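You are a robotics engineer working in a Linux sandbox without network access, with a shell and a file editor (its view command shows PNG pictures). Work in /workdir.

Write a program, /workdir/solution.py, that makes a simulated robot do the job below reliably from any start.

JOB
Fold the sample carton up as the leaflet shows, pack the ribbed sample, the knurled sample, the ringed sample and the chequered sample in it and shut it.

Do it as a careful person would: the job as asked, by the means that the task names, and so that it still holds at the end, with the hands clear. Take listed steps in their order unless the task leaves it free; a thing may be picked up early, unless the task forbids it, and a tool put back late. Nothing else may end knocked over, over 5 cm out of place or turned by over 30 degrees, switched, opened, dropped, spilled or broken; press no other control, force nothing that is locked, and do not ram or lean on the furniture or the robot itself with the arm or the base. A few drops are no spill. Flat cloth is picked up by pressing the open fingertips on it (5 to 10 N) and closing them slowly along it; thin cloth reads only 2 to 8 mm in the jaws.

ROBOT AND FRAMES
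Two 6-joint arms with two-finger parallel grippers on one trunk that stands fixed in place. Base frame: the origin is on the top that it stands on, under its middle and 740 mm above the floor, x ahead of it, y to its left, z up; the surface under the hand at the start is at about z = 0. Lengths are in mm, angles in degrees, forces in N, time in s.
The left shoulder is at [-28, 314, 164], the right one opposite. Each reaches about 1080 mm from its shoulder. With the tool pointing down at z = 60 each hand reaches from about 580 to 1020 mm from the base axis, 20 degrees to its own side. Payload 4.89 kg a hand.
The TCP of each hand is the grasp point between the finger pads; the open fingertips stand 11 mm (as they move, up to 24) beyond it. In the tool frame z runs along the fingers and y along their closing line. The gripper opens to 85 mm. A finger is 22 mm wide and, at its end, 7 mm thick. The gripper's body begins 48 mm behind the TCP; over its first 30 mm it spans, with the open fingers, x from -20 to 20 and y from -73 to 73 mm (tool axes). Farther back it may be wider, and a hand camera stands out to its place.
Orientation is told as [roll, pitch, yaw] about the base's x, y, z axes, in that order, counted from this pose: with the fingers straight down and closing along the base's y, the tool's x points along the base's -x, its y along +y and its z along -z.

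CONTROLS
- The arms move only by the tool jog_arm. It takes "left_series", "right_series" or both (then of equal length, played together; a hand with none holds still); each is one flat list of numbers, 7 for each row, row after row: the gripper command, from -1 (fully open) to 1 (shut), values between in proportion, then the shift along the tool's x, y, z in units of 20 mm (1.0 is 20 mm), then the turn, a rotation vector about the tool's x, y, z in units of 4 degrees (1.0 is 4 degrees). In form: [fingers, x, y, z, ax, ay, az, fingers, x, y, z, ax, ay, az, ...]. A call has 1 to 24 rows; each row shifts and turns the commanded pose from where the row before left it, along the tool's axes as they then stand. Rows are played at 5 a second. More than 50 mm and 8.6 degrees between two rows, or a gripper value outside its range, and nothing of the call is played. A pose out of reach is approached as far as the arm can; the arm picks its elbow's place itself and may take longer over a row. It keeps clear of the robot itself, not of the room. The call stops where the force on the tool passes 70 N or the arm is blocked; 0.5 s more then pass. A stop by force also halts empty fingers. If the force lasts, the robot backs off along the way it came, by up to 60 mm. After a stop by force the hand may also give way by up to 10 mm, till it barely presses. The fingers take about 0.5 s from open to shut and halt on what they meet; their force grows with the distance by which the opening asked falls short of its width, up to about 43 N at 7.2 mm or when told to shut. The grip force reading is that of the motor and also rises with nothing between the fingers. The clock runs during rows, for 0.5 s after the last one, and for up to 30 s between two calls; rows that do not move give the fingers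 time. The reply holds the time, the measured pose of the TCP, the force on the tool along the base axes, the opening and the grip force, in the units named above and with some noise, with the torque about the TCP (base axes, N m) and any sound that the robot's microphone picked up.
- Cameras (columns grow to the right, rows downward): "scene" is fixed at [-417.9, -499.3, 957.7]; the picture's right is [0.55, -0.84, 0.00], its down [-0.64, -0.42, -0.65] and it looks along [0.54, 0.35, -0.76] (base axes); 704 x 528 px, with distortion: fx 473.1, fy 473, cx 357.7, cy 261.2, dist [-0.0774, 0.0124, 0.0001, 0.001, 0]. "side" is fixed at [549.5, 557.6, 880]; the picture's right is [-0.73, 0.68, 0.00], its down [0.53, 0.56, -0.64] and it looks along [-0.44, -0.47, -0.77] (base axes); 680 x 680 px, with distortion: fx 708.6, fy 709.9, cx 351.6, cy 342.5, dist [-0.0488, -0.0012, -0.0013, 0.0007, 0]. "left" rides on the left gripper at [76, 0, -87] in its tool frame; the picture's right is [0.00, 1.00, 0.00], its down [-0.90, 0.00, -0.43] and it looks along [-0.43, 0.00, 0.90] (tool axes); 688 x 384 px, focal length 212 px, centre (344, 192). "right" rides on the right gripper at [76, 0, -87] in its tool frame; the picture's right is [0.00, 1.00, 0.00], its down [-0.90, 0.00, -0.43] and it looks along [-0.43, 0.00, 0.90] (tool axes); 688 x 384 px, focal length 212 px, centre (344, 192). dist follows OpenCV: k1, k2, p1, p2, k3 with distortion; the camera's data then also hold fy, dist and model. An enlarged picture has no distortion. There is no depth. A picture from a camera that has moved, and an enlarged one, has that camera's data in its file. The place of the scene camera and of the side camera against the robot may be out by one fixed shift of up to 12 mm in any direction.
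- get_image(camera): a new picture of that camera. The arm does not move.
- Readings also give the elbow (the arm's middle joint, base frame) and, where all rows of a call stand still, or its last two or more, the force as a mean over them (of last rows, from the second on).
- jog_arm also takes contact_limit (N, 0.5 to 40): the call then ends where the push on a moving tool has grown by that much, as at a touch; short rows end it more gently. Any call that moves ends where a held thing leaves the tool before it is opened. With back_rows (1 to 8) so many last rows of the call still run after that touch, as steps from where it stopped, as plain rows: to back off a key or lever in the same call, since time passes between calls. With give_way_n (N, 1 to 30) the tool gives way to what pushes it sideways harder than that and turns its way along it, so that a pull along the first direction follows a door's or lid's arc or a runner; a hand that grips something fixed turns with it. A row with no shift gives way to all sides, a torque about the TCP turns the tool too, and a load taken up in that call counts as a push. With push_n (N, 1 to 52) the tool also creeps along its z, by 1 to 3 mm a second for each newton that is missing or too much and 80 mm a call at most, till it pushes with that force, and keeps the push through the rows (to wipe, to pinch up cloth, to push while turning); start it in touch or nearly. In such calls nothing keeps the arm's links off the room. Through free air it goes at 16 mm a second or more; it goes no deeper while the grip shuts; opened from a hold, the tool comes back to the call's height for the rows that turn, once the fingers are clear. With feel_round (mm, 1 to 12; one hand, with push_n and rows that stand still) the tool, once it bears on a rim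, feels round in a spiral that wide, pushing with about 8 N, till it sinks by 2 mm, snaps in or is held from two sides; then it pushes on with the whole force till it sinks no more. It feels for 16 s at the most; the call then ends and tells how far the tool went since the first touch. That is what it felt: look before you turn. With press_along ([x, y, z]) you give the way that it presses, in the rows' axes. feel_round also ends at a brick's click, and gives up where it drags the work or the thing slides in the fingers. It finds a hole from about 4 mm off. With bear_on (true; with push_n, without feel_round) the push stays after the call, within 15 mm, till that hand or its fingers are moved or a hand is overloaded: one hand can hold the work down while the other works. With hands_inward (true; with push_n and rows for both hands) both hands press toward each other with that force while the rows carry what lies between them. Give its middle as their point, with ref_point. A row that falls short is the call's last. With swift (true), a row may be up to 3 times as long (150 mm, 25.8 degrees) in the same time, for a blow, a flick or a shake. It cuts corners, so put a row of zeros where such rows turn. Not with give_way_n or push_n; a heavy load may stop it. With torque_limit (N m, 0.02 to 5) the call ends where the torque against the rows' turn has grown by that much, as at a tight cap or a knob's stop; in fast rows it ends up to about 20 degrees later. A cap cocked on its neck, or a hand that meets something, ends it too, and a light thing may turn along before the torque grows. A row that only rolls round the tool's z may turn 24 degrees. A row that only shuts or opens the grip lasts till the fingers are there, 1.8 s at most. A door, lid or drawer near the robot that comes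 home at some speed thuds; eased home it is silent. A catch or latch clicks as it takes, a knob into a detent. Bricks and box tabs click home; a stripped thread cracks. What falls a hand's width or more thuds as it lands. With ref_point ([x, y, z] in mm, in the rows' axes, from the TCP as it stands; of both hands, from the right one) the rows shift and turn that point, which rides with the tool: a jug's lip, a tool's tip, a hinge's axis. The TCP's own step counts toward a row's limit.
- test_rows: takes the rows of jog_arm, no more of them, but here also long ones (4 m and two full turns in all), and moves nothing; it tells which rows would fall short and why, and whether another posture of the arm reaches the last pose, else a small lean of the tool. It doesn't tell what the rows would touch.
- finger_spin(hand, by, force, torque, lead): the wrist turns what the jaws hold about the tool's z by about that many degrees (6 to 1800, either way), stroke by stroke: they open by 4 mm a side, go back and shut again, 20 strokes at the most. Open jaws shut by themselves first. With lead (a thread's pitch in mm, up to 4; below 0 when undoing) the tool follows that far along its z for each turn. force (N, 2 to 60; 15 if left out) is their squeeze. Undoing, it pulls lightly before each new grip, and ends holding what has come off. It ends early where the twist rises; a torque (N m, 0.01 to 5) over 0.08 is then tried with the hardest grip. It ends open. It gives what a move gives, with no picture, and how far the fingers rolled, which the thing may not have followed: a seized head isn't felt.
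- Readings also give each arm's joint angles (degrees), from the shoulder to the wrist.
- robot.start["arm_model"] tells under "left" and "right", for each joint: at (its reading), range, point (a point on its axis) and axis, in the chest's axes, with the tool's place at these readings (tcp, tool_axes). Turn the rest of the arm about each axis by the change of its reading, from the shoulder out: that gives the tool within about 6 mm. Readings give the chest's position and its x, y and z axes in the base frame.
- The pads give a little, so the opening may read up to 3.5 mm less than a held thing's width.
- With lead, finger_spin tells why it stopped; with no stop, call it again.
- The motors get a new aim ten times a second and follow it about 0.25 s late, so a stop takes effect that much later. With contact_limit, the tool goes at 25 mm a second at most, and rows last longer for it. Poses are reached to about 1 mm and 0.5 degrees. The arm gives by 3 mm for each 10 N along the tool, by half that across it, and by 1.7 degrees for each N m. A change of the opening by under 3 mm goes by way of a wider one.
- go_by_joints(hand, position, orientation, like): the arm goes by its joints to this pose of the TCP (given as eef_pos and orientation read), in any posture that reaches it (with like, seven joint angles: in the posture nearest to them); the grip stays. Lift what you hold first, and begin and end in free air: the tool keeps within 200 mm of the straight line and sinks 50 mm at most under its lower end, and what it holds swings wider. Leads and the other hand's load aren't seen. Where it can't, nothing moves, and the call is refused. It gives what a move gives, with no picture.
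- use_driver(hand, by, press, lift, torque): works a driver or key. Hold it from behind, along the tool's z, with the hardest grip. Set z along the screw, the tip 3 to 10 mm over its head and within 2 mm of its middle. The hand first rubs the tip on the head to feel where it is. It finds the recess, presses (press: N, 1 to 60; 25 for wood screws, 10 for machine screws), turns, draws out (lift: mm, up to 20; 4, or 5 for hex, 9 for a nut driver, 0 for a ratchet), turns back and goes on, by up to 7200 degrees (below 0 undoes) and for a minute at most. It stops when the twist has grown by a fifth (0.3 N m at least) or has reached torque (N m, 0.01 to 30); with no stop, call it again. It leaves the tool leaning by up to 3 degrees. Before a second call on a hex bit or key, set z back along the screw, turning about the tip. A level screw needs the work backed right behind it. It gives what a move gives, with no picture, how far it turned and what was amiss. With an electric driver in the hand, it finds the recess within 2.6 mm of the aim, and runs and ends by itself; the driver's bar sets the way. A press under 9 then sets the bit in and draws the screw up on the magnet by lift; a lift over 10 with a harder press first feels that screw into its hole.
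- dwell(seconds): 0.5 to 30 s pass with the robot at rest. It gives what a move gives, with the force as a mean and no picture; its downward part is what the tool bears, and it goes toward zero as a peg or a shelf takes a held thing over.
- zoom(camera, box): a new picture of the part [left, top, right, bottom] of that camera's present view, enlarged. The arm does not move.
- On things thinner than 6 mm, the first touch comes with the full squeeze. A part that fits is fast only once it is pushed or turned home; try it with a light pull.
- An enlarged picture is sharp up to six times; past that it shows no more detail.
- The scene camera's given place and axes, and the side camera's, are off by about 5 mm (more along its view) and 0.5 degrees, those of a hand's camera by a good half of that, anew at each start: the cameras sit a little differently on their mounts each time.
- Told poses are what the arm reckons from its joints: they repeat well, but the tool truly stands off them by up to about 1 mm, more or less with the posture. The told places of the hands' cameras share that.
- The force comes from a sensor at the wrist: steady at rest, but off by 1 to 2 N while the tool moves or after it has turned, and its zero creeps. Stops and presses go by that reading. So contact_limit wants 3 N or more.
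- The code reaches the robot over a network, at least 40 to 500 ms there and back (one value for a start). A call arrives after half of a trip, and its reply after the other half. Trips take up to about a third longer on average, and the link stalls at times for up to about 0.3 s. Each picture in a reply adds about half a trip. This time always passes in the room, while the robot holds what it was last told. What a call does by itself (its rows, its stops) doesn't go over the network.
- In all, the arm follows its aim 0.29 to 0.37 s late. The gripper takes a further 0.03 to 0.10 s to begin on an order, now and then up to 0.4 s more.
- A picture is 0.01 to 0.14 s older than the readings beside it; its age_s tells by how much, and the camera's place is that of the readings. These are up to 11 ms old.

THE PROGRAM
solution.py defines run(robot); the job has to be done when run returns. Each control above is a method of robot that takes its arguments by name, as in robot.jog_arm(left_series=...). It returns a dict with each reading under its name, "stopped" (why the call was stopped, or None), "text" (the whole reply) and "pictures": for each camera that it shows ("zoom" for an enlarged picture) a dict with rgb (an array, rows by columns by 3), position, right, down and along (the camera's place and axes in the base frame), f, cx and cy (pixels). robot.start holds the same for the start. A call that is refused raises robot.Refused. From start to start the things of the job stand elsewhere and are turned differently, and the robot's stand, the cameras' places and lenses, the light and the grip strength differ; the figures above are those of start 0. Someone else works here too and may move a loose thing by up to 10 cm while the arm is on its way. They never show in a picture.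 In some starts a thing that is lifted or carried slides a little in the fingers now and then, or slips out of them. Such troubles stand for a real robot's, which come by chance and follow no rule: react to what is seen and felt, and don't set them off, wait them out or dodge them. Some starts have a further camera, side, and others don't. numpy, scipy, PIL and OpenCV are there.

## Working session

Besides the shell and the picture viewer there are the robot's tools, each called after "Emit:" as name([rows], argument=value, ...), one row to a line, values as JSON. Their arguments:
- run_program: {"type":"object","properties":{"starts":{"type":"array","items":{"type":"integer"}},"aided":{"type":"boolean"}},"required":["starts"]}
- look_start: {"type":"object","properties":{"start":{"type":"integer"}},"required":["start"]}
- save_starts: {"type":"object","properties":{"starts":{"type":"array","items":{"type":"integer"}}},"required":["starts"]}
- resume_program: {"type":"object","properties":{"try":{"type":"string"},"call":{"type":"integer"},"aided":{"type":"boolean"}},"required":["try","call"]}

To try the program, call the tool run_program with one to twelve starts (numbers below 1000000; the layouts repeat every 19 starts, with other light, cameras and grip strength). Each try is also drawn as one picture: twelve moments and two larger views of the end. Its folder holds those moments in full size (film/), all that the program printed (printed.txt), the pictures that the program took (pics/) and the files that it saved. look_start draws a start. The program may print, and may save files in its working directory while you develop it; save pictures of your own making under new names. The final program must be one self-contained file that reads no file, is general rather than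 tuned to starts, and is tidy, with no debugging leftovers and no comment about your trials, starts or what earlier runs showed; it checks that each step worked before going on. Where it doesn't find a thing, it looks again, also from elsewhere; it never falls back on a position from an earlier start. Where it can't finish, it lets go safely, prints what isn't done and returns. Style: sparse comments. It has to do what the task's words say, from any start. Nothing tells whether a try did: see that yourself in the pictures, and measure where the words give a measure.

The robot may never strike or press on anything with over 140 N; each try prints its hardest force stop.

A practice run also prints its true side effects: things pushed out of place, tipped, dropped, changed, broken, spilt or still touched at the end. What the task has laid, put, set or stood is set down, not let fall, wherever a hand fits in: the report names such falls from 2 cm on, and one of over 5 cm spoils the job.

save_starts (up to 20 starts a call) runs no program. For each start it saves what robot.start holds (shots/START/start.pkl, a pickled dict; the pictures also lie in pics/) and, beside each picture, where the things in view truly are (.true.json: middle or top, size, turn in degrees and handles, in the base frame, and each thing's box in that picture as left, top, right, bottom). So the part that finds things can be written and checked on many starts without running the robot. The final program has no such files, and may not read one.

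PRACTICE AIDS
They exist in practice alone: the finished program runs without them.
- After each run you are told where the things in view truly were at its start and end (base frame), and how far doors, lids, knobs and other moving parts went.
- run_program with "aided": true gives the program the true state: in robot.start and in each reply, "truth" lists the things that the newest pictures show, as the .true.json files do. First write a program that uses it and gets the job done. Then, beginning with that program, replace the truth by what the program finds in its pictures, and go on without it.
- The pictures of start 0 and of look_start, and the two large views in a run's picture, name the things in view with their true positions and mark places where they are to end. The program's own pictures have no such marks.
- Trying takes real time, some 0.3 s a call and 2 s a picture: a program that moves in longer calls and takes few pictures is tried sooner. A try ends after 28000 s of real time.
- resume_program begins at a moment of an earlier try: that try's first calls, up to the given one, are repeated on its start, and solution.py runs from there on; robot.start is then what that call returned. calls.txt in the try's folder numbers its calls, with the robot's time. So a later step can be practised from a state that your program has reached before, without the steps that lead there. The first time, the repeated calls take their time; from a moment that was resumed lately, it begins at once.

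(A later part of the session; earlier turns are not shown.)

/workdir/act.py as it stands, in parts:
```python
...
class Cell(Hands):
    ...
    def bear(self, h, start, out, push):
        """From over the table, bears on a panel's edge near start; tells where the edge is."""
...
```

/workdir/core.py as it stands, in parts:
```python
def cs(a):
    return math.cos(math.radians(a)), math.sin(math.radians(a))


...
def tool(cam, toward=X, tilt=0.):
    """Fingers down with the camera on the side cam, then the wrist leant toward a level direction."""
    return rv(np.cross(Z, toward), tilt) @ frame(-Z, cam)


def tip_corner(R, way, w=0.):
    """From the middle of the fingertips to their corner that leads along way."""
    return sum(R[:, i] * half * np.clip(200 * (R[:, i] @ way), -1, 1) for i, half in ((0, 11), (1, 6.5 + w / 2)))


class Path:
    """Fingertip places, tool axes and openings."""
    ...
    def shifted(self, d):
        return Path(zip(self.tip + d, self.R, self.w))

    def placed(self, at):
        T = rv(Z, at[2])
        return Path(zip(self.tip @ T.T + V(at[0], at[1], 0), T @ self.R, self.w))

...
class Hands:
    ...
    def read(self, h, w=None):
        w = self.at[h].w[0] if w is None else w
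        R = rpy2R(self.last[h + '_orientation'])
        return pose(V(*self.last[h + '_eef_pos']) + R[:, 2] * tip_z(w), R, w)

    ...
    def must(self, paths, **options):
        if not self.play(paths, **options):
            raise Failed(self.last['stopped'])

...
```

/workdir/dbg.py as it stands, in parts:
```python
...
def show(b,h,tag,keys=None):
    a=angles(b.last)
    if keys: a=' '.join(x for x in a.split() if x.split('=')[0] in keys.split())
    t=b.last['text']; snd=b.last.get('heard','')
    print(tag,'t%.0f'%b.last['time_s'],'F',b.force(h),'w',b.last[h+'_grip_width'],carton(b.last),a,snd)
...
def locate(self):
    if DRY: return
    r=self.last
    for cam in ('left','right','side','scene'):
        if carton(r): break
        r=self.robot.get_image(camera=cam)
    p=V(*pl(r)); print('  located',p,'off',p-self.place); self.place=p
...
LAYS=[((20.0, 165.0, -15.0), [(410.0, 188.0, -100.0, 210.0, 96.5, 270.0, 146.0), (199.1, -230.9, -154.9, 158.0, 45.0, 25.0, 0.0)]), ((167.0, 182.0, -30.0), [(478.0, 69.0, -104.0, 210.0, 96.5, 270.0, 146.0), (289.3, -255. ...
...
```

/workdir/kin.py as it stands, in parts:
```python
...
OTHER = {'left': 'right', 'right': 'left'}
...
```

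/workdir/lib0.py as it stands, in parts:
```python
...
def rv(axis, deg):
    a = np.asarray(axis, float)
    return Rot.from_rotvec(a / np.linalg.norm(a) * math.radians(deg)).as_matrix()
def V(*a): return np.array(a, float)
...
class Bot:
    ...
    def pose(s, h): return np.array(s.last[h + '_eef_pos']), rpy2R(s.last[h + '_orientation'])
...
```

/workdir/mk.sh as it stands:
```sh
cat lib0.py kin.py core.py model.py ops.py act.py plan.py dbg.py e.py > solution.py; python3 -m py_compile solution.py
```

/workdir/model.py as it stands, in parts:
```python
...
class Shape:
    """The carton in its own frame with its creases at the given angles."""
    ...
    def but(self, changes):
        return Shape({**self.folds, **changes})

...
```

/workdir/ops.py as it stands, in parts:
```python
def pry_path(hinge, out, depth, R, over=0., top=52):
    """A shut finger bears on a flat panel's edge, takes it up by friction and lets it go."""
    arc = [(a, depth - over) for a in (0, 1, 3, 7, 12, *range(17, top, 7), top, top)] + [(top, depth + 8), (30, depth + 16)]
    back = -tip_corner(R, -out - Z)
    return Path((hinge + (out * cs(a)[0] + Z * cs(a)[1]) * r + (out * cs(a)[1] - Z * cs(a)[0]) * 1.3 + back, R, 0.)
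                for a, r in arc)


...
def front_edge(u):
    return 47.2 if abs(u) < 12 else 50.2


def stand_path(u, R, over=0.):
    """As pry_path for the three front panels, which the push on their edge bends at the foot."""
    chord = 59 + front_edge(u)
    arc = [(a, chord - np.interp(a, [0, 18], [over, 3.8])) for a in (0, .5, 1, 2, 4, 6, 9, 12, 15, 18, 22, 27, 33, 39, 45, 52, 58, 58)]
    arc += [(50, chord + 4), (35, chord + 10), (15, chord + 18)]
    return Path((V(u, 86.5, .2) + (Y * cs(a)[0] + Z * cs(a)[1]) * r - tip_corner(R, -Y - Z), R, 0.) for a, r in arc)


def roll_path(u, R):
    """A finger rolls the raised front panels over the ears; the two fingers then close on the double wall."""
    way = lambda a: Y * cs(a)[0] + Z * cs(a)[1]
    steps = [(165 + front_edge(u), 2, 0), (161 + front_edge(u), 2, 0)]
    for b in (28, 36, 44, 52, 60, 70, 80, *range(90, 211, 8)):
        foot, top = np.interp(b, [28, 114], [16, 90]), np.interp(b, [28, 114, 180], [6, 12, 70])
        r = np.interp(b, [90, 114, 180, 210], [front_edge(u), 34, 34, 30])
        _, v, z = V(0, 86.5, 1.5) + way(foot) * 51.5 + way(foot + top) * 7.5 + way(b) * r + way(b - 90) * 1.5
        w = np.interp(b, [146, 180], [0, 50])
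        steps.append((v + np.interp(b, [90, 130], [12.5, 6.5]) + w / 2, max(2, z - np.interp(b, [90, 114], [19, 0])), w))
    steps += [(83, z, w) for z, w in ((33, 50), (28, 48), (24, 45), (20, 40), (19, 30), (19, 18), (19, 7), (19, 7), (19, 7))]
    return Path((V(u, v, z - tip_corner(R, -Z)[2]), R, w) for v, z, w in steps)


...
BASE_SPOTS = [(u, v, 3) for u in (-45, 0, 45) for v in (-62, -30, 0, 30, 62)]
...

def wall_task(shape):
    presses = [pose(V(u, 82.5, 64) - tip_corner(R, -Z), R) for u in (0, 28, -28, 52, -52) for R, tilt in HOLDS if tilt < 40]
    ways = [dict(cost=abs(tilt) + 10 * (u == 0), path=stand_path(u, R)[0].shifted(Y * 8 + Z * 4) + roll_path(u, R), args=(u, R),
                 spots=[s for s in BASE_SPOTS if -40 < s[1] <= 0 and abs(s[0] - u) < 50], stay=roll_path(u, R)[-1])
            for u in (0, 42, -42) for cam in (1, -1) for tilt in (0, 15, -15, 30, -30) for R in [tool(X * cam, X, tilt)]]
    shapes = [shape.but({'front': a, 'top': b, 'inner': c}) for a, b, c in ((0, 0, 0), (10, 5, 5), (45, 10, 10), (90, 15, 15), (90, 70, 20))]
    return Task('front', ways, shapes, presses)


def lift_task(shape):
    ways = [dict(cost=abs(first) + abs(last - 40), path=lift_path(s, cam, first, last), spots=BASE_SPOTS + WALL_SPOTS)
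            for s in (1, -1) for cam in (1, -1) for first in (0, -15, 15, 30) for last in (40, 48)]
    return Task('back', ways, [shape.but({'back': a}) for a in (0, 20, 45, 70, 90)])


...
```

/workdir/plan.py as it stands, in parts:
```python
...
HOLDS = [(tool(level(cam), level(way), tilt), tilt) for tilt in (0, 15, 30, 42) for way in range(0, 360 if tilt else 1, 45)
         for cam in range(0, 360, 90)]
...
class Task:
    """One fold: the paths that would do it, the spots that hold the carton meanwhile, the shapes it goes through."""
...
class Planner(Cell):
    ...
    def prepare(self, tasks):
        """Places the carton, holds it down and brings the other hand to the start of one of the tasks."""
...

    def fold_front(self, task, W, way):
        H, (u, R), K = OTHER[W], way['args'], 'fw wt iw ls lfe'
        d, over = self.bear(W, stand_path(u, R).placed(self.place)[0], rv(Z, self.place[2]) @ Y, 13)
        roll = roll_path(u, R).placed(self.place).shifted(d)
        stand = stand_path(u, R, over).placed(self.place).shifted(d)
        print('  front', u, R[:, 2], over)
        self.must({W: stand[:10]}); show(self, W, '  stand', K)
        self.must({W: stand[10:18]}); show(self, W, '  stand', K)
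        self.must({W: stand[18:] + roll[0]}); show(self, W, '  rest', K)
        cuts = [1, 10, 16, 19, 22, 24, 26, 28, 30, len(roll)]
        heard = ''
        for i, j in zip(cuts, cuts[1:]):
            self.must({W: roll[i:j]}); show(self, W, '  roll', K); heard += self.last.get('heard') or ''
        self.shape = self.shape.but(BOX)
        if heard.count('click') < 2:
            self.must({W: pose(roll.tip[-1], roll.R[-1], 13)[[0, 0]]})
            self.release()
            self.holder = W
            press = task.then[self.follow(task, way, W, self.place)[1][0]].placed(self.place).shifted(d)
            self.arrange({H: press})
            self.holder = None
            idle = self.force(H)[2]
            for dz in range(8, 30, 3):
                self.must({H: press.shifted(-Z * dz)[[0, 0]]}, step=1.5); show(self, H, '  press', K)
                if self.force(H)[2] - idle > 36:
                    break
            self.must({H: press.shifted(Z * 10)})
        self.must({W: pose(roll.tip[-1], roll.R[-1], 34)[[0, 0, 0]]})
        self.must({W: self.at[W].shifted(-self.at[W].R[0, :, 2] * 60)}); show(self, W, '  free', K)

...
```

```bash
cd /workdir && tail -70 runs/033_start1/solution.py; echo ------; tail -45 runs/036_start1/solution.py; cat runs/036_start1/printed.txt | cut -c1-200 | tail -40
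```

```text
        self.arrange(goals)
        if H in goals:
            self.hold(H, 40)
        return task, W, way

    def fold_panel(self, task, W, way):
        out, args = PANELS[task.name][2], way['args']
        d, over = self.bear(W, pry_path(*args).placed(self.place)[0], rv(Z, self.place[2]) @ out, 17)
        fold = fold_path(*args, way['top']).placed(self.place).shifted(d)
        self.move(W, pry_path(*args, over).placed(self.place).shifted(d) + fold[0]); show(self, W, '  pried', KEY[task.name])
        self.move(W, fold[1:] + fold[[-1] * 14]); show(self, W, '  over', KEY[task.name])
        self.move(W, fold[[-3, -5, -7, -8, -9]] + fold[-9].shifted(rv(Z, self.place[2]) @ out * 6 + Z * 50))
def pl(r):
    c,yaw,_=carton(r); return (c[0],c[1],yaw%360-180)
def show(b,h,tag,keys=None):
    a=angles(b.last)
    if keys: a=' '.join(x for x in a.split() if x.split('=')[0] in keys.split())
    t=b.last['text']; snd=t[t.lower().find('sound'):][:60].replace('\n',' ') if 'sound' in t.lower() else ''
    print(tag,'t%.0f'%b.last['time_s'],'F',b.force(h),'w',b.last[h+'_grip_width'],carton(b.last),a,snd)
def shot(robot,cam,name,box=None):
    r = robot.zoom(camera=cam, box=box) if box else robot.get_image(camera=cam)
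    cv2.imwrite(name + '.png', r['pictures']['zoom' if box else cam]['rgb'][:, :, ::-1]); return r
B6=[(453,102,-86,210,96.5,270,146),(310,-293,160,158,45,25,False)]
DRY=False
KEY={'flap':'lf','front':'fw wt iw lfe rfe ls rs'}
for s,c in ((1,'l'),(-1,'r')):
    KEY['side',s]=c+'s'; KEY['wing',s]=c+'lw'; KEY['ear',s,1]=c+'s '+c+'fe'; KEY['ear',s,-1]=c+'s '+c+'be'
def locate(self):
    if DRY: return
    r=self.last
    for cam in ('left','right','side','scene'):
        if carton(r): break
        r=self.robot.get_image(camera=cam)
    p=V(*pl(r)); print('  located',p,'off',p-self.place); self.place=p
Planner.locate=locate
LAYS=[((20.0, 165.0, -15.0), [(410.0, 188.0, -100.0, 210.0, 96.5, 270.0, 146.0), (199.1, -230.9, -154.9, 158.0, 45.0, 25.0, 0.0)]), ((167.0, 182.0, -30.0), [(478.0, 69.0, -104.0, 210.0, 96.5, 270.0, 146.0), (289.3, -255.1, -168.1, 158.0, 45.0, 25.0, 0.0)]), ((72.0, 180.0, -24.0), [(449.0, 85.0, -80.0, 210.0, 96.5, 270.0, 146.0), (287.6, -299.3, 29.4, 158.0, 45.0, 25.0, 0.0)]), ((35.0, 168.0, 4.0), [(425.0, 103.0, -81.0, 210.0, 96.5, 270.0, 146.0), (133.3, -263.7, 170.4, 158.0, 45.0, 25.0, 0.0)]), ((41.0, 228.0, 17.0), [(454.0, 117.0, -88.0, 210.0, 96.5, 270.0, 146.0), (213.1, -295.5, -77.3, 158.0, 45.0, 25.0, 0.0)]), ((175.0, 230.0, -6.0), [(480.0, 76.0, -91.0, 210.0, 96.5, 270.0, 146.0), (166.0, -232.5, 148.5, 158.0, 45.0, 25.0, 0.0)]), ((210.0, 164.0, -1.0), [(453.0, 102.0, -86.0, 210.0, 96.5, 270.0, 146.0), (309.6, -293.2, 159.5, 158.0, 45.0, 25.0, 0.0)]), ((47.0, 225.0, -29.0), [(385.0, 34.0, -100.0, 210.0, 96.5, 270.0, 146.0), (130.7, -290.5, -8.8, 158.0, 45.0, 25.0, 0.0)]), ((89.0, 235.0, 25.0), [(400.0, 143.0, -83.0, 210.0, 96.5, 270.0, 146.0), (253.0, -264.9, 61.2, 158.0, 45.0, 25.0, 0.0)]), ((83.0, 182.0, -22.0), [(461.0, 125.0, -90.0, 210.0, 96.5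, 270.0, 146.0), (298.6, -253.9, -164.5, 158.0, 45.0, 25.0, 0.0)]), ((80.0, 219.0, -2.0), [(443.0, 68.0, -72.0, 210.0, 96.5, 270.0, 146.0), (159.5, -274.2, 3.3, 158.0, 45.0, 25.0, 0.0)]), ((110.0, 233.0, -13.0), [(443.0, 93.0, -88.0, 210.0, 96.5, 270.0, 146.0), (290.3, -269.0, -28.8, 158.0, 45.0, 25.0, 0.0)]), ((72.0, 182.0, -12.0), [(492.0, 83.0, -75.0, 210.0, 96.5, 270.0, 146.0), (282.5, -291.5, 168.9, 158.0, 45.0, 25.0, 0.0)]), ((37.0, 165.0, -8.0), [(390.0, 105.0, -97.0, 210.0, 96.5, 270.0, 146.0), (206.3, -242.9, -26.3, 158.0, 45.0, 25.0, 0.0)]), ((15.0, 216.0, -7.0), [(437.0, 119.0, -100.0, 210.0, 96.5, 270.0, 146.0), (152.0, -231.7, -171.7, 158.0, 45.0, 25.0, 0.0)]), ((171.0, 216.0, 12.0), [(426.0, 121.0, -77.0, 210.0, 96.5, 270.0, 146.0), (230.2, -247.8, -3.5, 158.0, 45.0, 25.0, 0.0)]), ((102.0, 204.0, 11.0), [(453.0, 14.0, -99.0, 210.0, 96.5, 270.0, 146.0), (116.5, -241.1, -177.5, 158.0, 45.0, 25.0, 0.0)]), ((66.0, 236.0, 34.0), [(465.0, 109.0, -91.0, 210.0, 96.5, 270.0, 146.0), (291.6, -219.8, -160.2, 158.0, 45.0, 25.0, 0.0)]), ((29.0, 201.0, 11.0), [(450.0, 109.0, -78.0, 210.0, 96.5, 270.0, 146.0), (150.3, -244.8, 164.5, 158.0, 45.0, 25.0, 0.0)])]
def begin(robot,lay=None):
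    b=Planner(robot); b.shape=Shape({}); b.place=V(*pl(robot.start))
    b.blocks=(LAYS[lay] if lay is not None else min(LAYS,key=lambda l:np.abs(V(*l[0])-b.place).sum()))[1]
    if lay is None: b.must({h: b.at[h].shifted(Z*max(0,345-b.at[h].tip[0,2])) for h in SIDE})
    return b
def run(robot):
    b=Planner(robot); b.blocks=LAYS[1][1]; b.place=V(207,102,-43); b.holder='right'; W='left'
    b.at[W]=b.read(W,0.); T=rv(Z,b.place[2])
    def sh(tag):
        A=dict(x.split('=') for x in angles(b.last).split()); t=b.last['text']
        print(tag,to_carton(b.place,b.read(W).tip[0])[1:],(T.T@b.force(W))[1:],b.last[W+'_grip_width'],*[A.get(k) for k in 'fw wt iw ls lfe'.split()],[l for l in t.split('\n') if 'click' in l or 'sound' in l] or '')
    def go(P,cuts):
        P=P.placed(b.place).shifted(d); cuts=[0,*cuts,len(P)]
        for i,j in zip(cuts,cuts[1:]):
            b.must({W:P[i:j]}); sh(j)
    u=0; R=tool(Y)
    def arc(pts,R=R): return Path((V(u,86.5+11+r*cs(a)[0],max(0,r*cs(a)[1]-s)+.2),R,0.) for a,r,s in pts)
    g=arc([(0,106.2,0)]).placed(b.place); g1=g.shifted(T@Y*8+Z*4)
    b.must({W:b.at[W].shifted(Z*30)}); b.must({W:g1.shifted(Z*30)+g1}); b.at[W]=b.read(W)
    d,over=b.bear(W,g,T@Y,12)
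    A=[(a,np.interp(a,[0,18],[103.4,102.2]),0) for a in (0,.5,1,2,4,6,9,12,15,18,18,18,15,12,9,6,4)]
    go(arc(A+[(4,110,0),(0,110,0),(0,110,0)]),[8,12,17])
    B=[(a,np.interp(a,[0,18],[104.2,103.2]),4) for a in (0,3,4,6,9,12,16,20,25,30,35,40,46,52,58,58,58)]
    go(arc(B+[(50,106,8),(35,112,12),(20,120,20),(0,120,0)]),[2,6,8,10,12,14,17])
    R=tool(-X); way=lambda a: Y*cs(a)[0]+Z*cs(a)[1]; steps=[(V(u,208,2),R,0.)]
    for bb in (28,36,44,52,60,70,80,*range(90,211,8)):
        f=np.interp(bb,[28,114],[16,90]); t=np.interp(bb,[28,114,180],[6,12,70]); r=np.interp(bb,[90,114,180,210],[47.2,34,34,30])
        p=V(u,86.5,1.5)+way(f)*51.5+way(f+t)*7.5+way(bb)*r+way(bb-90)*1.5
        w=np.interp(bb,[146,180],[0,50]); p+=Y*(np.interp(bb,[90,130],[12.5,6.5])+w/2)-Z*np.interp(bb,[90,114],[19,0])
        steps.append((V(*p[:2],max(p[2],2)),R,w))
    P=Path(steps+[(V(u,83,z),R,w) for z,w in ((28,48),(20,46),(14,44),(12,30),(12,18),(12,6))])
    go(P,[1,5,9,12,15,18,21,24,25,26,27,28,29])
    b.still(W,3); sh('end')
    b.must({W:pose(b.at[W].tip[0],b.at[W].R[0],30)[[0,0,0]]}); b.rise(W,90); sh('up'); shot(robot,'left','l')
------
        self.move(W, fold[1:] + fold[[-1] * 14]); show(self, W, '  over', KEY[task.name])
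        self.move(W, fold[[-3, -5, -7, -8, -9]] + fold[-9].shifted(rv(Z, self.place[2]) @ out * 6 + Z * 50))
def pl(r):
    c,yaw,_=carton(r); return (c[0],c[1],yaw%360-180)
def show(b,h,tag,keys=None):
    a=angles(b.last)
    if keys: a=' '.join(x for x in a.split() if x.split('=')[0] in keys.split())
    t=b.last['text']; snd=t[t.lower().find('sound'):][:60].replace('\n',' ') if 'sound' in t.lower() else ''
    print(tag,'t%.0f'%b.last['time_s'],'F',b.force(h),'w',b.last[h+'_grip_width'],carton(b.last),a,snd)
def shot(robot,cam,name,box=None):
    r = robot.zoom(camera=cam, box=box) if box else robot.get_image(camera=cam)
    cv2.imwrite(name + '.png', r['pictures']['zoom' if box else cam]['rgb'][:, :, ::-1]); return r
B6=[(453,102,-86,210,96.5,270,146),(310,-293,160,158,45,25,False)]
DRY=False
KEY={'flap':'lf','front':'fw wt iw lfe rfe ls rs'}
for s,c in ((1,'l'),(-1,'r')):
    KEY['side',s]=c+'s'; KEY['wing',s]=c+'lw'; KEY['ear',s,1]=c+'s '+c+'fe'; KEY['ear',s,-1]=c+'s '+c+'be'
def locate(self):
    if DRY: return
    r=self.last
    for cam in ('left','right','side','scene'):
        if carton(r): break
        r=self.robot.get_image(camera=cam)
    p=V(*pl(r)); print('  located',p,'off',p-self.place); self.place=p
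Planner.locate=locate
LAYS=[((20.0, 165.0, -15.0), [(410.0, 188.0, -100.0, 210.0, 96.5, 270.0, 146.0), (199.1, -230.9, -154.9, 158.0, 45.0, 25.0, 0.0)]), ((167.0, 182.0, -30.0), [(478.0, 69.0, -104.0, 210.0, 96.5, 270.0, 146.0), (289.3, -255.1, -168.1, 158.0, 45.0, 25.0, 0.0)]), ((72.0, 180.0, -24.0), [(449.0, 85.0, -80.0, 210.0, 96.5, 270.0, 146.0), (287.6, -299.3, 29.4, 158.0, 45.0, 25.0, 0.0)]), ((35.0, 168.0, 4.0), [(425.0, 103.0, -81.0, 210.0, 96.5, 270.0, 146.0), (133.3, -263.7, 170.4, 158.0, 45.0, 25.0, 0.0)]), ((41.0, 228.0, 17.0), [(454.0, 117.0, -88.0, 210.0, 96.5, 270.0, 146.0), (213.1, -295.5, -77.3, 158.0, 45.0, 25.0, 0.0)]), ((175.0, 230.0, -6.0), [(480.0, 76.0, -91.0, 210.0, 96.5, 270.0, 146.0), (166.0, -232.5, 148.5, 158.0, 45.0, 25.0, 0.0)]), ((210.0, 164.0, -1.0), [(453.0, 102.0, -86.0, 210.0, 96.5, 270.0, 146.0), (309.6, -293.2, 159.5, 158.0, 45.0, 25.0, 0.0)]), ((47.0, 225.0, -29.0), [(385.0, 34.0, -100.0, 210.0, 96.5, 270.0, 146.0), (130.7, -290.5, -8.8, 158.0, 45.0, 25.0, 0.0)]), ((89.0, 235.0, 25.0), [(400.0, 143.0, -83.0, 210.0, 96.5, 270.0, 146.0), (253.0, -264.9, 61.2, 158.0, 45.0, 25.0, 0.0)]), ((83.0, 182.0, -22.0), [(461.0, 125.0, -90.0, 210.0, 96.5, 270.0, 146.0), (298.6, -253.9, -164.5, 158.0, 45.0, 25.0, 0.0)]), ((80.0, 219.0, -2.0), [(443.0, 68.0, -72.0, 210.0, 96.5, 270.0, 146.0), (159.5, -274.2, 3.3, 158.0, 45.0, 25.0, 0.0)]), ((110.0, 233.0, -13.0), [(443.0, 93.0, -88.0, 210.0, 96.5, 270.0, 146.0), (290.3, -269.0, -28.8, 158.0, 45.0, 25.0, 0.0)]), ((72.0, 182.0, -12.0), [(492.0, 83.0, -75.0, 210.0, 96.5, 270.0, 146.0), (282.5, -291.5, 168.9, 158.0, 45.0, 25.0, 0.0)]), ((37.0, 165.0, -8.0), [(390.0, 105.0, -97.0, 210.0, 96.5, 270.0, 146.0), (206.3, -242.9, -26.3, 158.0, 45.0, 25.0, 0.0)]), ((15.0, 216.0, -7.0), [(437.0, 119.0, -100.0, 210.0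, 96.5, 270.0, 146.0), (152.0, -231.7, -171.7, 158.0, 45.0, 25.0, 0.0)]), ((171.0, 216.0, 12.0), [(426.0, 121.0, -77.0, 210.0, 96.5, 270.0, 146.0), (230.2, -247.8, -3.5, 158.0, 45.0, 25.0, 0.0)]), ((102.0, 204.0, 11.0), [(453.0, 14.0, -99.0, 210.0, 96.5, 270.0, 146.0), (116.5, -241.1, -177.5, 158.0, 45.0, 25.0, 0.0)]), ((66.0, 236.0, 34.0), [(465.0, 109.0, -91.0, 210.0, 96.5, 270.0, 146.0), (291.6, -219.8, -160.2, 158.0, 45.0, 25.0, 0.0)]), ((29.0, 201.0, 11.0), [(450.0, 109.0, -78.0, 210.0, 96.5, 270.0, 146.0), (150.3, -244.8, 164.5, 158.0, 45.0, 25.0, 0.0)])]
def begin(robot,lay=None):
    b=Planner(robot); b.shape=Shape({}); b.place=V(*pl(robot.start))
    b.blocks=(LAYS[lay] if lay is not None else min(LAYS,key=lambda l:np.abs(V(*l[0])-b.place).sum()))[1]
    if lay is None: b.must({h: b.at[h].shifted(Z*max(0,345-b.at[h].tip[0,2])) for h in SIDE})
    return b
def run(robot):
    b=Planner(robot); b.blocks=LAYS[1][1]; b.place=V(211,112,-40); T=rv(Z,b.place[2])
    b.shape=Shape({'front':90,'top':90,'inner':90,**{('side',s):90 for s in (1,-1)},**{('ear',s,t):85 for s in (1,-1) for t in (1,-1)}})
    def sh(tag,W):
        A=dict(x.split('=') for x in angles(b.last).split()); t=b.last['text']
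        print(tag,to_carton(b.place,b.read(W).tip[0]),(T.T@b.force(W)),*[A.get(k) for k in 'fw wt iw ls rs lfe rfe'.split()],carton(b.last),[l for l in t.split('\n') if not l.startswith(('left','right','chest','time'))])
    b.at['left']=b.read('left',30.); b.at['right']=b.read('right',0.)
    b.must({'right':b.at['right'].shifted(V(0,-120,40))}); b.rise('left',90); sh('up','left'); print(list(b.last))
    shot(robot,'left','l0')
    P=pose(V(0,82,58),tool(-X)).placed(b.place)
    b.must({'left':P.shifted(Z*32)+P[[0,0,0]]})
    for z in (-4,-8,-12,-16,-19):
        b.must({'left':P.shifted(Z*z)[[0,0,0]]}); sh(z,'left')
    b.rise('left',130); sh('up','left'); shot(robot,'left','l'); shot(robot,'left','z',[244,120,444,320])
up [-42.6  82.   89.6] [-1.8  5.4 -0.8] 90 72 106 88 88 None 90 ([211.0, 112.0, 2.0], 140.0, 0) []
['stopped', 'text', 'time_s', 'left_eef_pos', 'left_orientation', 'left_wrist_force', 'left_moment', 'left_grip_width', 'left_gripper_force', 'left_joint angles', 'left_elbow', 'right_eef_pos', 'right
-4 [-0.5 81.9 55.4] [-2.6  5.5  4.8] 90 73 106 88 88 None None ([211.0, 112.0, 2.0], 140.0, 0) []
-8 [-0.4 81.9 54.6] [-4.9  5.1 12.6] 90 79 100 89 89 None None ([211.0, 112.0, 2.0], 140.0, 0) []
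-12 [-0.4 82.  54.3] [-8.4  4.8 23.1] 90 81 98 89 89 None None ([211.0, 112.0, 2.0], 140.0, 0) ['heard: click, click']
-16 [-0.  81.8 53.4] [-11.1   3.4  32.8] 90 89 92 89 89 None None ([211.0, 112.0, 2.0], 140.0, 0) []
-19 [-0.1 82.6 53. ] [-9.9  3.1 39.6] 90 91 89 89 89 None None ([212.0, 112.0, 3.0], 140.0, 1) []
up [ -0.5  82.  129.2] [-1.8  6.2 -1.6] 89 90 89 89 89 None None ([212.0, 112.0, 2.0], 140.0, 0) []
```

```bash
cd /workdir && for r in 031 034 035; do echo == $r; sed -n '/^def run/,$p' runs/${r}_start1/solution.py | cut -c1-260; cut -c1-160 runs/${r}_start1/printed.txt; done
```

```text
== 031
def run(robot):
    b=Planner(robot); b.blocks=LAYS[1][1]; b.place=V(207,102,-43); b.holder='right'; W='left'
    b.at[W]=b.read(W,0.); T=rv(Z,b.place[2])
    def sh(tag):
        A=dict(x.split('=') for x in angles(b.last).split()); t=b.last['text']
        print(tag,to_carton(b.place,b.read(W).tip[0])[1:],(T.T@b.force(W))[1:],b.last[W+'_grip_width'],[A.get(k) for k in 'fw wt iw ls rs lfe rfe'.split()],[l for l in t.split('\n') if 'click' in l or 'sound' in l])
    u=0; R=tool(-X); A=V(u,141.7,1.5),Y,51,R
    b.must({W:b.at[W].shifted(Z*30)}); g=pry_path(*A)[0].shifted(Y*8+Z*4).placed(b.place); b.must({W:g.shifted(Z*30)+g}); b.at[W]=b.read(W)
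    d,over=b.bear(W,pry_path(*A).placed(b.place)[0],T@Y,16)
    Q=pry_path(*A,over,73).placed(b.place).shifted(d)
    b.must({W:Q[:9]}); sh('pry'); b.must({W:Q[9:-2]}); sh('pry')
    P=Q[-2:]+roll_path(u,R).placed(b.place).shifted(d)
    cuts=[0,3,6,9,12,15,18,21,24,26,27,28,29,30,31,32]
    for i,j in zip(cuts,cuts[1:]):
        b.must({W:P[i:j]}); sh(j)
    b.still(W,3); sh('end')
    shot(robot,'side','s'); shot(robot,'right','r')
    b.must({W:pose(b.at[W].tip[0],b.at[W].R[0],30)[[0,0,0]]}); b.rise(W,90); sh('up'); shot(robot,'left','l')
  bear dz -0.0 True felt 15.0 is [-0.1 -1.5  0.8]
pry [188.2  31. ] [11.1  3.6] 0.0 ['-0', '16', '21', '78', '78', '84', '85'] []
pry [163.6  48.1] [5.7 8.2] 0.0 ['-0', '13', '61', '78', '78', '84', '85'] []
3 [207.2   1.2] [-0.4  0.1] 0.0 ['-0', '2', '27', '78', '78', '84', '85'] []
6 [190.6  20.3] [ 2.1 -0.1] 0.0 ['3', '7', '38', '78', '78', '84', '85'] []
9 [168.2  50.5] [ 1.5 -1.3] 0.0 ['14', '12', '50', '78', '78', '84', '85'] []
12 [127.1  77.8] [2.  0.1] 0.0 ['42', '13', '54', '78', '78', '84', '85'] []
15 [89.1 87.4] [1.7 0.3] 0.0 ['68', '12', '49', '78', '78', '84', '85'] []
18 [60.2 80.1] [0.5 2.5] 0.0 ['87', '11', '51', '77', '78', '89', '89'] []
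21 [70.3 66.6] [-1.2  4. ] 36.0 ['88', '14', '70', '78', '78', '90', '89'] []
24 [76.  55.1] [-8.7 14. ] 51.9 ['89', '7', '90', '79', '79', '89', '89'] []
26 [78.3 47.7] [-16.6  15.4] 52.8 ['90', '9', '99', '80', '80', '89', '89'] []
27 [76.3 41.6] [-14.5  42. ] 51.7 ['90', '12', '103', '81', '81', '89', '89'] []
28 [73.7 34.6] [-24.5  46.2] 51.7 ['89', '17', '106', '82', '82', '89', '89'] []
29 [74.2 25.4] [-22.4  34.9] 49.6 ['89', '27', '109', '84', '84', '89', '89'] []
  slip-stop 1
  slip-stop 1
30 [80.3 14.2] [-4.4  5.1] 31.2 ['90', '40', '116', '86', '86', '90', '90'] []
31 [81.6 12.1] [0.8 2.8] 19.2 ['90', '44', '121', '87', '87', '90', '90'] []
32 [85.9 11.7] [14.6  2. ] 9.9 ['91', '55', '123', '87', '87', '90', '90'] []
end [86.  11.6] [14.1  1.8] 9.2 ['90', '59', '121', '88', '88', '90', '90'] []
up [81.5 89.4] [ 0.  -0.6] 30.4 ['51', '28', '70', '78', '78', '85', '85'] []
== 034
def run(robot):
    b=Planner(robot); b.blocks=LAYS[1][1]; b.place=V(210,107,-43); b.holder='right'; T=rv(Z,b.place[2])
    b.shape=Shape({'front':90,'top':90,'inner':90,**{('side',s):90 for s in (1,-1)},**{('ear',s,t):85 for s in (1,-1) for t in (1,-1)}})
    def sh(tag,W):
        A=dict(x.split('=') for x in angles(b.last).split()); t=b.last['text']
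        print(tag,to_carton(b.place,b.read(W).tip[0]),(T.T@b.force(W)),b.last['left_grip_width'],*[A.get(k) for k in 'fw wt iw ls rs lfe rfe'.split()],[l for l in t.split('\n') if 'click' in l or 'sound' in l] or '')
    b.at['left']=b.read('left',6.); b.at['right']=b.read('right',0.)
    b.release(); b.rise('right',90); sh('rel','left')
    R=b.at['left'].R[0]
    best=None
    for ul in (50,-50):
      for tl in (0,15,30):
        L=pose(V(ul,83,12),tool(-X,X*np.sign(ul),tl),13).placed(b.place)
        for R,tilt in HOLDS:
          for ur in (35,55):
            P=pose(V(-np.sign(ul)*ur,81,58)-tip_corner(R,-Z),R).placed(b.place)
            r=min(b.room('right',P,L,False)[0],b.room('left',L,P,False)[0],20)-tilt/10-tl/10-ur/20
            if best is None or r>best[0]: best=r,L,P,ul,tl,tilt,ur
    r,L,P=best[:3]; print(r,best[3:])
    b.must({'left':pose(b.at['left'].tip[0],b.at['left'].R[0],16)[[0,0]]+L[[0,0]]}); sh('moved','left')
    b.place=None; b.arrange({'right':P.shifted(Z*8)}); b.place=V(210,107,-43)
    for z in (0,-4,-8,-11,-14):
        b.must({'right':P.shifted(Z*z)[[0,0]]}); sh(z,'right')
    b.must({'left':pose(L.tip[0],L.R[0],8)[[0,0,0]]}); sh('sq','right')
    shot(robot,'side','s')
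    b.must({'left':pose(L.tip[0],L.R[0],30)[[0,0,0]]}); sh('open','right')
    b.rise('right',90); sh('up','right'); b.rise('left',90); sh('up','left'); shot(robot,'left','l')
rel [ 2.1 79.  13.7] [-2.1  7.7  4.9] 9.2 90 61 118 88 88 90 90 
15.75 (-50, 0, 15, 55)
moved [-51.3  78.5  10.2] [-1.4  5.8  0.1] 12.7 90 60 116 88 88 90 90 
0 [44.2 80.2 61.1] [-1.   1.8 -3.6] 12.7 90 60 116 88 88 90 90 
-4 [44.2 80.2 56.7] [-0.8  1.4 -2.6] 12.7 90 60 116 88 88 90 90 
-8 [44.  80.5 53.3] [-0.6  2.  -3.1] 12.7 90 60 116 88 88 90 90 
-11 [44.2 80.3 50.1] [-1.1  2.  -3.1] 12.7 90 60 116 88 88 90 90 
-14 [44.2 80.3 47. ] [-0.7  1.9 -3.5] 12.7 90 60 116 88 88 90 90 
sq [44.2 80.3 47.3] [-1.1  1.5 -3.1] 9.2 90 61 119 88 88 90 90 
open [44.2 80.3 47.2] [-0.8  1.6 -3. ] 30.8 88 53 100 88 88 89 89 
up [44.2 80.2 90.4] [-0.5  1.6 -3.4] 30.8 88 53 100 88 87 89 89 
up [-51.4  79.4  88.2] [-1.2  5.3 -2. ] 30.8 88 51 100 87 87 89 89 
== 035
def run(robot):
    b=Planner(robot); b.blocks=LAYS[1][1]; b.place=V(210,107,-43); b.holder='right'; T=rv(Z,b.place[2])
    b.shape=Shape({'front':90,'top':90,'inner':90,**{('side',s):90 for s in (1,-1)},**{('ear',s,t):85 for s in (1,-1) for t in (1,-1)}})
    def sh(tag,W):
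        A=dict(x.split('=') for x in angles(b.last).split()); t=b.last['text']
        print(tag,to_carton(b.place,b.read(W).tip[0]),(T.T@b.force(W)),b.last['left_grip_width'],*[A.get(k) for k in 'fw wt iw ls rs lfe rfe'.split()],[l for l in t.split('\n') if 'click' in l or 'sound' in l] or '')
    b.at['left']=b.read('left',6.); b.at['right']=b.read('right',0.)
    R=b.at['left'].R[0]
    best=None
    for ul in (50,-50):
      for tl in (0,15,30):
        L=pose(V(ul,83,12),tool(-X,X*np.sign(ul),tl),13).placed(b.place)
        for R,tilt in HOLDS:
          for ur in (35,55):
            P=pose(V(-np.sign(ul)*ur,81,58)-tip_corner(R,-Z),R).placed(b.place)
            r=min(b.room('right',P,L,False)[0],b.room('left',L,P,False)[0],20)-tilt/10-tl/10-ur/20
            if best is None or r>best[0]: best=r,L,P,ul,tl,tilt,ur
    r,L,P=best[:3]; print(r,best[3:])
    b.must({'left':pose(b.at['left'].tip[0],b.at['left'].R[0],16)[[0,0]]+L[[0,0]]}); sh('moved','left')
    b.release(); b.rise('right',90); sh('rel','left'); print(carton(b.last))
    b.place=None; b.arrange({'right':P.shifted(Z*8)}); b.place=V(210,107,-43)
    for z in (0,-4,-8,-11,-14):
        b.must({'right':P.shifted(Z*z)[[0,0]]}); sh(z,'right')
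    b.must({'left':pose(L.tip[0],L.R[0],8)[[0,0,0]]}); sh('sq','right')
    shot(robot,'side','s')
    b.must({'left':pose(L.tip[0],L.R[0],30)[[0,0,0]]}); sh('open','right')
    b.rise('right',90); sh('up','right'); shot(robot,'right','l')
15.75 (-50, 0, 15, 55)
  slip-stop 5
moved [-49.   83.2  12.3] [ 0.9  2.7 -1.9] 13.6 90 60 120 88 88 None 90 
rel [-49.3  84.1  12.5] [-1.8  5.7 -1.5] 13.6 90 59 115 88 88 None 90 
([209.0, 113.0, 2.0], 138.0, 0)
0 [44.8 80.3 61. ] [-0.9  1.7 -3.4] 13.6 90 59 115 88 88 None 90 
-4 [45.  80.5 58.4] [-1.2  1.   0.4] 13.6 90 59 115 88 88 None 90 
-8 [44.8 81.  57. ] [0.2 0.3 7.7] 13.6 90 63 111 88 88 None 90 
-11 [44.7 80.9 56. ] [ 0.6 -1.9 11.3] 14.0 90 69 105 88 88 None 90 
-14 [44.8 81.4 55.2] [-1.1 -3.9 16.7] 14.0 89 71 104 88 88 None 90 
sq [45.  79.7 51.6] [ 1.3 -5.4  9. ] 10.4 90 73 107 88 88 None 90 
open [44.9 81.1 51.6] [ 0.  -1.2  8.3] 30.0 90 74 105 88 88 None 90 
up [44.5 80.2 90.2] [-0.5  1.6 -3.4] 30.0 90 72 106 88 88 None 90 
```

```bash
cd /workdir && cp *.py bak/ && python - <<'E'
import re
s=open('ops.py').read()
a=s.index('def stand_path'); b=s.index('def roll_path')
s=s[:a]+'''def stand_path(u, R):
    """The finger's side takes up the lifted edge of the three front panels, which bend at their foot."""
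    chord = 59 + front_edge(u)
    arc = [(0, chord + 8, 0)] + [(a, chord - np.interp(a, [0, 18], [2, 3]), 4) for a in (3, 4, 6, 9, 12, 16, 20, 25, 30, 35, 40, 46, 52, 58, 58, 58)]
    arc += [(50, chord, 8), (35, chord + 6, 12), (25, chord + 16, 12)]
    return Path((V(u, 86.5 + r * cs(a)[0], max(1.5, r * cs(a)[1] - sink)) - tip_corner(R, -Y - Z), R, 0.) for a, r, sink in arc)


'''+s[b:]
s=s.replace("[(top, depth + 8), (30, depth + 16)]","[(top, depth + 8), (top * .6, depth + 16)]")
a=s.index('def wall_task'); b=s.index('def lift_task')
s=s[:a]+'''def stand_task(shape):
    ways = [dict(cost=abs(tilt) + 10 * (u == 0), path=stand_path(u, R)[0].shifted(Z * 2.7) + stand_path(u, R), args=(u, R),
                 spots=[s for s in BASE_SPOTS if abs(s[0] - u) < 50])
            for u in (0, 42, -42) for cam in (1, -1) for tilt in (0, 15, -15, 30, -30) for R in [tool(Y * cam, X, tilt)]]
    return Task('front', ways, [shape.but({'front': a, 'top': b, 'inner': b}) for a, b in ((0, 0), (10, 8), (25, 12), (50, 10))])


def roll_task(shape):
    presses = [pose(V(u, 82.5, 64) - tip_corner(R, -Z), R) for u in (0, 28, -28, 52, -52) for R, tilt in HOLDS if tilt < 40]
    ways = [dict(cost=abs(tilt), path=roll_path(u, R), spots=[s for s in BASE_SPOTS if s[1] <= 0], stay=roll_path(u, R)[-1])
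            for u in (0, 42, -42) for cam in (1, -1) for tilt in (0, 15, -15, 30, -30) for R in [tool(X * cam, X, tilt)]]
    shapes = [shape.but({'front': a, 'top': b, 'inner': c}) for a, b, c in ((15, 0, 0), (45, 10, 10), (90, 15, 15), (90, 70, 20))]
    return Task('inner', ways, shapes, presses)


'''+s[b:]
open('ops.py','w').write(s)
s=open('plan.py').read()
a=s.index('    def fold_front'); b=s.index("        cuts = [1, 10, 16")
s=s[:a]+'''    def stand_front(self, task, W, way):
        (u, R), K = way['args'], 'fw wt iw ls lfe'
        args = V(u, 141.7, 1.5), Y, 3.8 + front_edge(u), R
        d, over = self.bear(W, pry_path(*args).placed(self.place)[0], rv(Z, self.place[2]) @ Y, 16)
        stand = stand_path(u, R).placed(self.place).shifted(d)
        pry = pry_path(*args, over, 31).placed(self.place).shifted(d)
        print('  front', u, R[:, 2], over)
        self.must({W: pry[:-2]}); show(self, W, '  pry', K)
        self.must({W: pry[-2:] + stand[0].shifted(Z * 3) + stand[0]}); show(self, W, '  rest', K)
        self.must({W: stand[1:6]}); show(self, W, '  stand', K)
        self.must({W: stand[6:11]}); show(self, W, '  stand', K)
        self.must({W: stand[11:17]}); show(self, W, '  stand', K)
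        self.must({W: stand[17:]}); show(self, W, '  rest', K)

    def roll_front(self, task, W, way):
        H, K, d = OTHER[W], 'fw wt iw ls lfe', 0 * Z
        roll = way['path'].placed(self.place)
'''+s[b:]
open('plan.py','w').write(s)
E
sed -n '/def roll_front/,/def pack/p' plan.py; grep -n "" runs/045_start1/calls.txt | sed -n 44,58p; cat dry.py
```

```text
    def roll_front(self, task, W, way):
        H, K, d = OTHER[W], 'fw wt iw ls lfe', 0 * Z
        roll = way['path'].placed(self.place)
        cuts = [1, 10, 16, 19, 22, 24, 26, 28, 30, len(roll)]
        heard = ''
        for i, j in zip(cuts, cuts[1:]):
            self.must({W: roll[i:j]}); show(self, W, '  roll', K); heard += self.last.get('heard') or ''
        self.shape = self.shape.but(BOX)
        if heard.count('click') < 2:
            self.must({W: pose(roll.tip[-1], roll.R[-1], 13)[[0, 0]]})
            self.release()
            self.holder = W
            press = task.then[self.follow(task, way, W, self.place)[1][0]].placed(self.place).shifted(d)
            self.arrange({H: press})
            self.holder = None
            idle = self.force(H)[2]
            for dz in range(8, 30, 3):
                self.must({H: press.shifted(-Z * dz)[[0, 0]]}, step=1.5); show(self, H, '  press', K)
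                if self.force(H)[2] - idle > 36:
                    break
            self.must({H: press.shifted(Z * 10)})
        self.must({W: pose(roll.tip[-1], roll.R[-1], 34)[[0, 0, 0]]})
        self.must({W: self.at[W].shifted(-self.at[W].R[0, :, 2] * 60)}); show(self, W, '  free', K)

    def pack(self, foot, yaw, slots):
44:44 160.3 s jog_arm
45:45 162.2 s jog_arm
46:46 166.5 s jog_arm
47:47 168.0 s jog_arm
48:48 174.4 s jog_arm
49:49 178.7 s jog_arm
50:50 181.0 s jog_arm
51:51 186.7 s jog_arm
52:52 191.6 s jog_arm
53:53 194.0 s jog_arm
54:54 199.6 s jog_arm
55:55 201.9 s jog_arm
56:56 204.0 s jog_arm
57:57 204.9 s jog_arm
58:58 206.8 s jog_arm
import sys,pickle,numpy as np,json,glob
import solution as S
from scipy.spatial.transform import Rotation as Rot
class Fake:
    class Refused(Exception): pass
    def __init__(s,i):
        s.start=pickle.load(open(f'shots/{i}/start.pkl','rb')); s.r=dict(s.start); th={}
        for f in glob.glob(f'shots/{i}/pics/*.true.json'):
            for t in json.load(open(f))['things']: th[t['name']]=t
        s.start['truth']=s.r['truth']=list(th.values()); s.r['stopped']=None
    def jog_arm(s,**k):
        r=dict(s.r); r['stopped']=None
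        for h in ('left','right'):
            a=k.get(h+'_series')
            if not a: continue
            p=np.array(r[h+'_eef_pos']); R=S.rpy2R(r[h+'_orientation']); a=np.reshape(a,(-1,7))
            for x in a:
                assert np.linalg.norm(x[1:4])<2.5 and np.linalg.norm(x[4:])<2.15
                p=p+R@x[1:4]*20; R=R@Rot.from_rotvec(x[4:]*4,degrees=True).as_matrix()
            r[h+'_eef_pos']=list(p); r[h+'_orientation']=list(S.R2rpy(R)); r[h+'_grip_width']=round((1-x[0])*42.5,1)
        r['time_s']=round(r['time_s']+.2*max(len(k.get(h+'_series',[])) for h in ('left','right'))/7+.8,1); s.r=r; return r
    def get_image(s,camera): return s.start
    def zoom(s,camera,box): return dict(s.start,pictures={'zoom':s.start['pictures'][camera]})
    def dwell(s,seconds): return s.r
S.DRY=True
import os; f=Fake(int(sys.argv[1])); os.chdir('tmp'); S.run(f)
```

```bash
cd /workdir && cp e.py tmp/e_full.py && cat > e.py <<'E'
def run(robot):
    b=Planner(robot); b.blocks=LAYS[1][1]; b.place=V(170,181,-73); b.holder='left'; b.at['left']=b.read('left',0.)
    b.shape=Shape({**{('side',s):87 for s in (1,-1)},**{('ear',s,t):84 for s in (1,-1) for t in (1,-1)}})
    b.stand_front(*b.prepare([stand_task(b.shape)])); b.shape=b.shape.but({'front':20,'inner':6}); b.locate()
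    b.roll_front(*b.prepare([roll_task(b.shape)])); b.locate()
E
sh mk.sh
```

```text
(no output)
```

Emit:
resume_program(try="045_start1", call=52, aided=true)

```text
start 1: the program ran to its end; ended at 282 s after 43 calls; force stops 0; side effects: none; picture: runs/046_start1/film.png
truly, at the start (base frame, mm): sample carton middle [167.0, 182.0, 2.0], turned 150.0 degrees; ribbed sample middle [179.0, -278.0, 16.0], turned -75.0 degrees; sample carton inside top [166.0, 180.0, 3.0], turned 150.0 degrees; knurled sample middle [254.0, -263.0, 16.0], turned -80.0 degrees; ringed sample middle [328.0, -247.0, 16.0], turned -76.0 degrees; chequered sample middle [402.0, -231.0, 16.0], turned -80.0 degrees; sample carton leaflet middle [478.0, 69.0, 133.0], turned -104.0 degrees; sample carton left front ear middle [316.0, 227.0, 2.0], turned to -0.0 degrees (shut 90.0, open 0.0); sample carton left side middle [260.0, 129.0, 2.0], turned to -0.0 degrees (shut 90.0, open 0.0)
truly, at the end (base frame, mm): sample carton middle [170.0, 181.0, 2.0], turned 105.0 degrees; ribbed sample middle [179.0, -278.0, 16.0], turned -75.0 degrees; sample carton inside top [168.0, 180.0, 3.0], turned 105.0 degrees; knurled sample middle [254.0, -263.0, 16.0], turned -80.0 degrees; ringed sample middle [328.0, -247.0, 16.0], turned -76.0 degrees; chequered sample middle [402.0, -231.0, 16.0], turned -80.0 degrees; sample carton left front ear middle [270.0, 152.0, 28.0], turned to 79.3 degrees (shut 90.0, open 0.0); sample carton right front ear middle [238.0, 256.0, 29.0], turned to 84.7 degrees (shut 90.0, open 0.0); sample carton left side middle [192.0, 101.0, 27.0], turned to 87.5 degrees (shut 90.0, open 0.0); sample carton front wall middle [278.0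, 211.0, 2.0], turned to 0.0 degrees (shut 90.0, open 0.0); sample carton right side middle [148.0, 261.0, 27.0], turned to 85.2 degrees (shut 90.0, open 0.0); sample carton wall top middle [306.0, 218.0, 2.0], turned to 0.1 degrees (shut 90.0, open 0.0); sample carton inner wall middle [333.0, 226.0, 2.0], turned to -0.1 degrees (shut 90.0, open 0.0); sample carton right back ear middle [72.0, 211.0, 29.0], turned to 84.2 degrees (shut 90.0, open 0.0); sample carton left back ear middle [99.0, 105.0, 28.0], turned to 79.9 degrees (shut 90.0, open 0.0); sample carton back wall middle [62.0, 151.0, 2.0], turned to 0.0 degrees (shut 90.0, open 0.0)
truly, parts that move: sample carton left front ear turns from 90 (shut) to 0 (open) degrees: -0 at the start, -27.9 to 145.3 on the way, 79.3 at the end; sample carton left side turns from 90 (shut) to 0 (open) degrees: -0 at the start, -0 to 146.7 on the way, 87.5 at the end; sample carton back wall turns from 90 (shut) to 0 (open) degrees: -0 at the start, -1.4 to 0.3 on the way, 0 at the end; sample carton right back ear turns from 90 (shut) to 0 (open) degrees: 0 at the start, -24.8 to 153.5 on the way, 84.2 at the end; sample carton right side turns from 90 (shut) to 0 (open) degrees: -0 at the start, -0 to 145.1 on the way, 85.2 at the end; sample carton left back ear turns from 90 (shut) to 0 (open) degrees: 0 at the start, -27.9 to 129.1 on the way, 79.9 at the end; sample carton lid turns from 90 (shut) to 0 (open) degrees: 0 at the start, -0.3 to 1.1 on the way, 0.6 at the end; sample carton right lid wing turns from 90 (shut) to 0 (open) degrees: 0 at the start, 0 to 0.6 on the way, 0.6 at the end
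0, 183.0, 1.0], 106.0, 0) fw=3 iw=13 lfe=83 ls=88 wt=14 
  rest t232 F [-0.1  0.5  0.1] w 0.0 ([168.0, 183.0, 1.0], 106.0, 0) fw=-0 iw=0 lfe=83 ls=88 wt=0 
  stand t233 F [7.  2.9 0.8] w 0.0 ([168.0, 183.0, 1.0], 106.0, 0) fw=3 iw=5 lfe=83 ls=88 wt=6 
  stand t235 F [-0.3  0.  -0.1] w 0.0 ([168.0, 183.0, 1.0], 106.0, 0) fw=1 iw=-1 lfe=83 ls=88 wt=-1 
  stand t237 F [-0.7 -0.4 -0.4] w 0.0 ([168.0, 183.0, 1.0], 106.0, 0) fw=1 iw=-1 lfe=83 ls=88 wt=-1 
  rest t238 F [-0.5  0.5  0.2] w 0.0 ([168.0, 183.0, 1.0], 106.0, 0) fw=1 iw=-1 lfe=83 ls=88 wt=-1 
  located [168. 183. -74.] off [-2.  2. -1.]
plan inner left [168. 183. -74.] cost 0 room 9 1 t 238
  roll t250 F [ 1.8  3.4 -0.4] w 0.0 ([169.0, 184.0, 1.0], 106.0, 0) fw=1 iw=-1 lfe=83 ls=88 wt=-1 
  roll t252 F [ 2.   3.5 -0.5] w 0.0 ([169.0, 184.0, 1.0], 106.0, 0) fw=1 iw=-1 lfe=83 ls=88 wt=-1 
  roll t254 F [ 1.6  3.1 -0.5] w 23.2 ([169.0, 184.0, 1.0], 106.0, 0) fw=1 iw=-1 lfe=83 ls=88 wt=-1 
  roll t256 F [ 1.4  3.6 -0.5] w 50.4 ([169.0, 184.0, 1.0], 106.0, 0) fw=1 iw=-1 lfe=83 ls=88 wt=-1 
  roll t257 F [ 1.4  3.2 -0.1] w 50.4 ([169.0, 184.0, 1.0], 106.0, 0) fw=1 iw=-1 lfe=83 ls=88 wt=-1 
  roll t258 F [1.7 2.9 0.1] w 50.4 ([169.0, 184.0, 1.0], 106.0, 0) fw=1 iw=-1 lfe=83 ls=87 wt=-1 
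  roll t259 F [ 1.7  3.4 -0.6] w 44.8 ([169.0, 184.0, 1.0], 106.0, 0) fw=1 iw=-1 lfe=83 ls=87 wt=-1 
  roll t260 F [ 0.9  3.8 -0.6] w 29.5 ([169.0, 184.0, 1.0], 106.0, 0) fw=1 iw=-1 lfe=83 ls=87 wt=-1 
  roll t262 F [ 1.4  3.6 -0.2] w 7.1 ([169.0, 185.0, 1.0], 106.0, 0) fw=1 iw=-1 lfe=83 ls=87 wt=-1 
  press t270 F [ 0.9 -0.3  1.7] w 0.0 ([169.0, 184.0, 2.0], 106.0, 0) fw=1 iw=-1 lfe=83 ls=87 wt=-1 
  press t271 F [ 1.5 -0.5  1.7] w 0.0 ([169.0, 184.0, 2.0], 106.0, 0) fw=1 iw=-1 lfe=83 ls=87 wt=-1 
  press t272 F [1.5 0.  1.3] w 0.0 ([169.0, 184.0, 2.0], 106.0, 0) fw=1 iw=-1 lfe=80 ls=88 wt=-1 
  press t274 F [ 1.  -0.2  1.5] w 0.0 ([169.0, 184.0, 2.0], 106.0, 0) fw=1 iw=-1 lfe=80 ls=88 wt=-1 
  press t275 F [1.  0.8 3.9] w 0.0 ([169.0, 184.0, 2.0], 106.0, 0) fw=1 iw=-1 lfe=80 ls=88 wt=-1 
  press t276 F [0.6 1.7 5.8] w 0.0 ([170.0, 181.0, 2.0], 106.0, 0) fw=1 iw=-1 lfe=79 ls=92 wt=-1 
  press t278 F [ 1.7 -0.2 10.7] w 0.0 ([170.0, 181.0, 2.0], 106.0, 0) fw=0 iw=-0 lfe=79 ls=92 wt=-0 
  press t279 F [ 0.6 -1.8 18.1] w 0.0 ([170.0, 181.0, 2.0], 106.0, 0) fw=0 iw=-0 lfe=79 ls=92 wt=0 
  free t282 F [ 1.5  3.1 -0.2] w 34.4 ([170.0, 181.0, 2.0], 105.0, 0) fw=0 iw=-0 lfe=79 ls=88 wt=0 
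  located [170. 181. -75.] off [ 2. -2. -1.]
```

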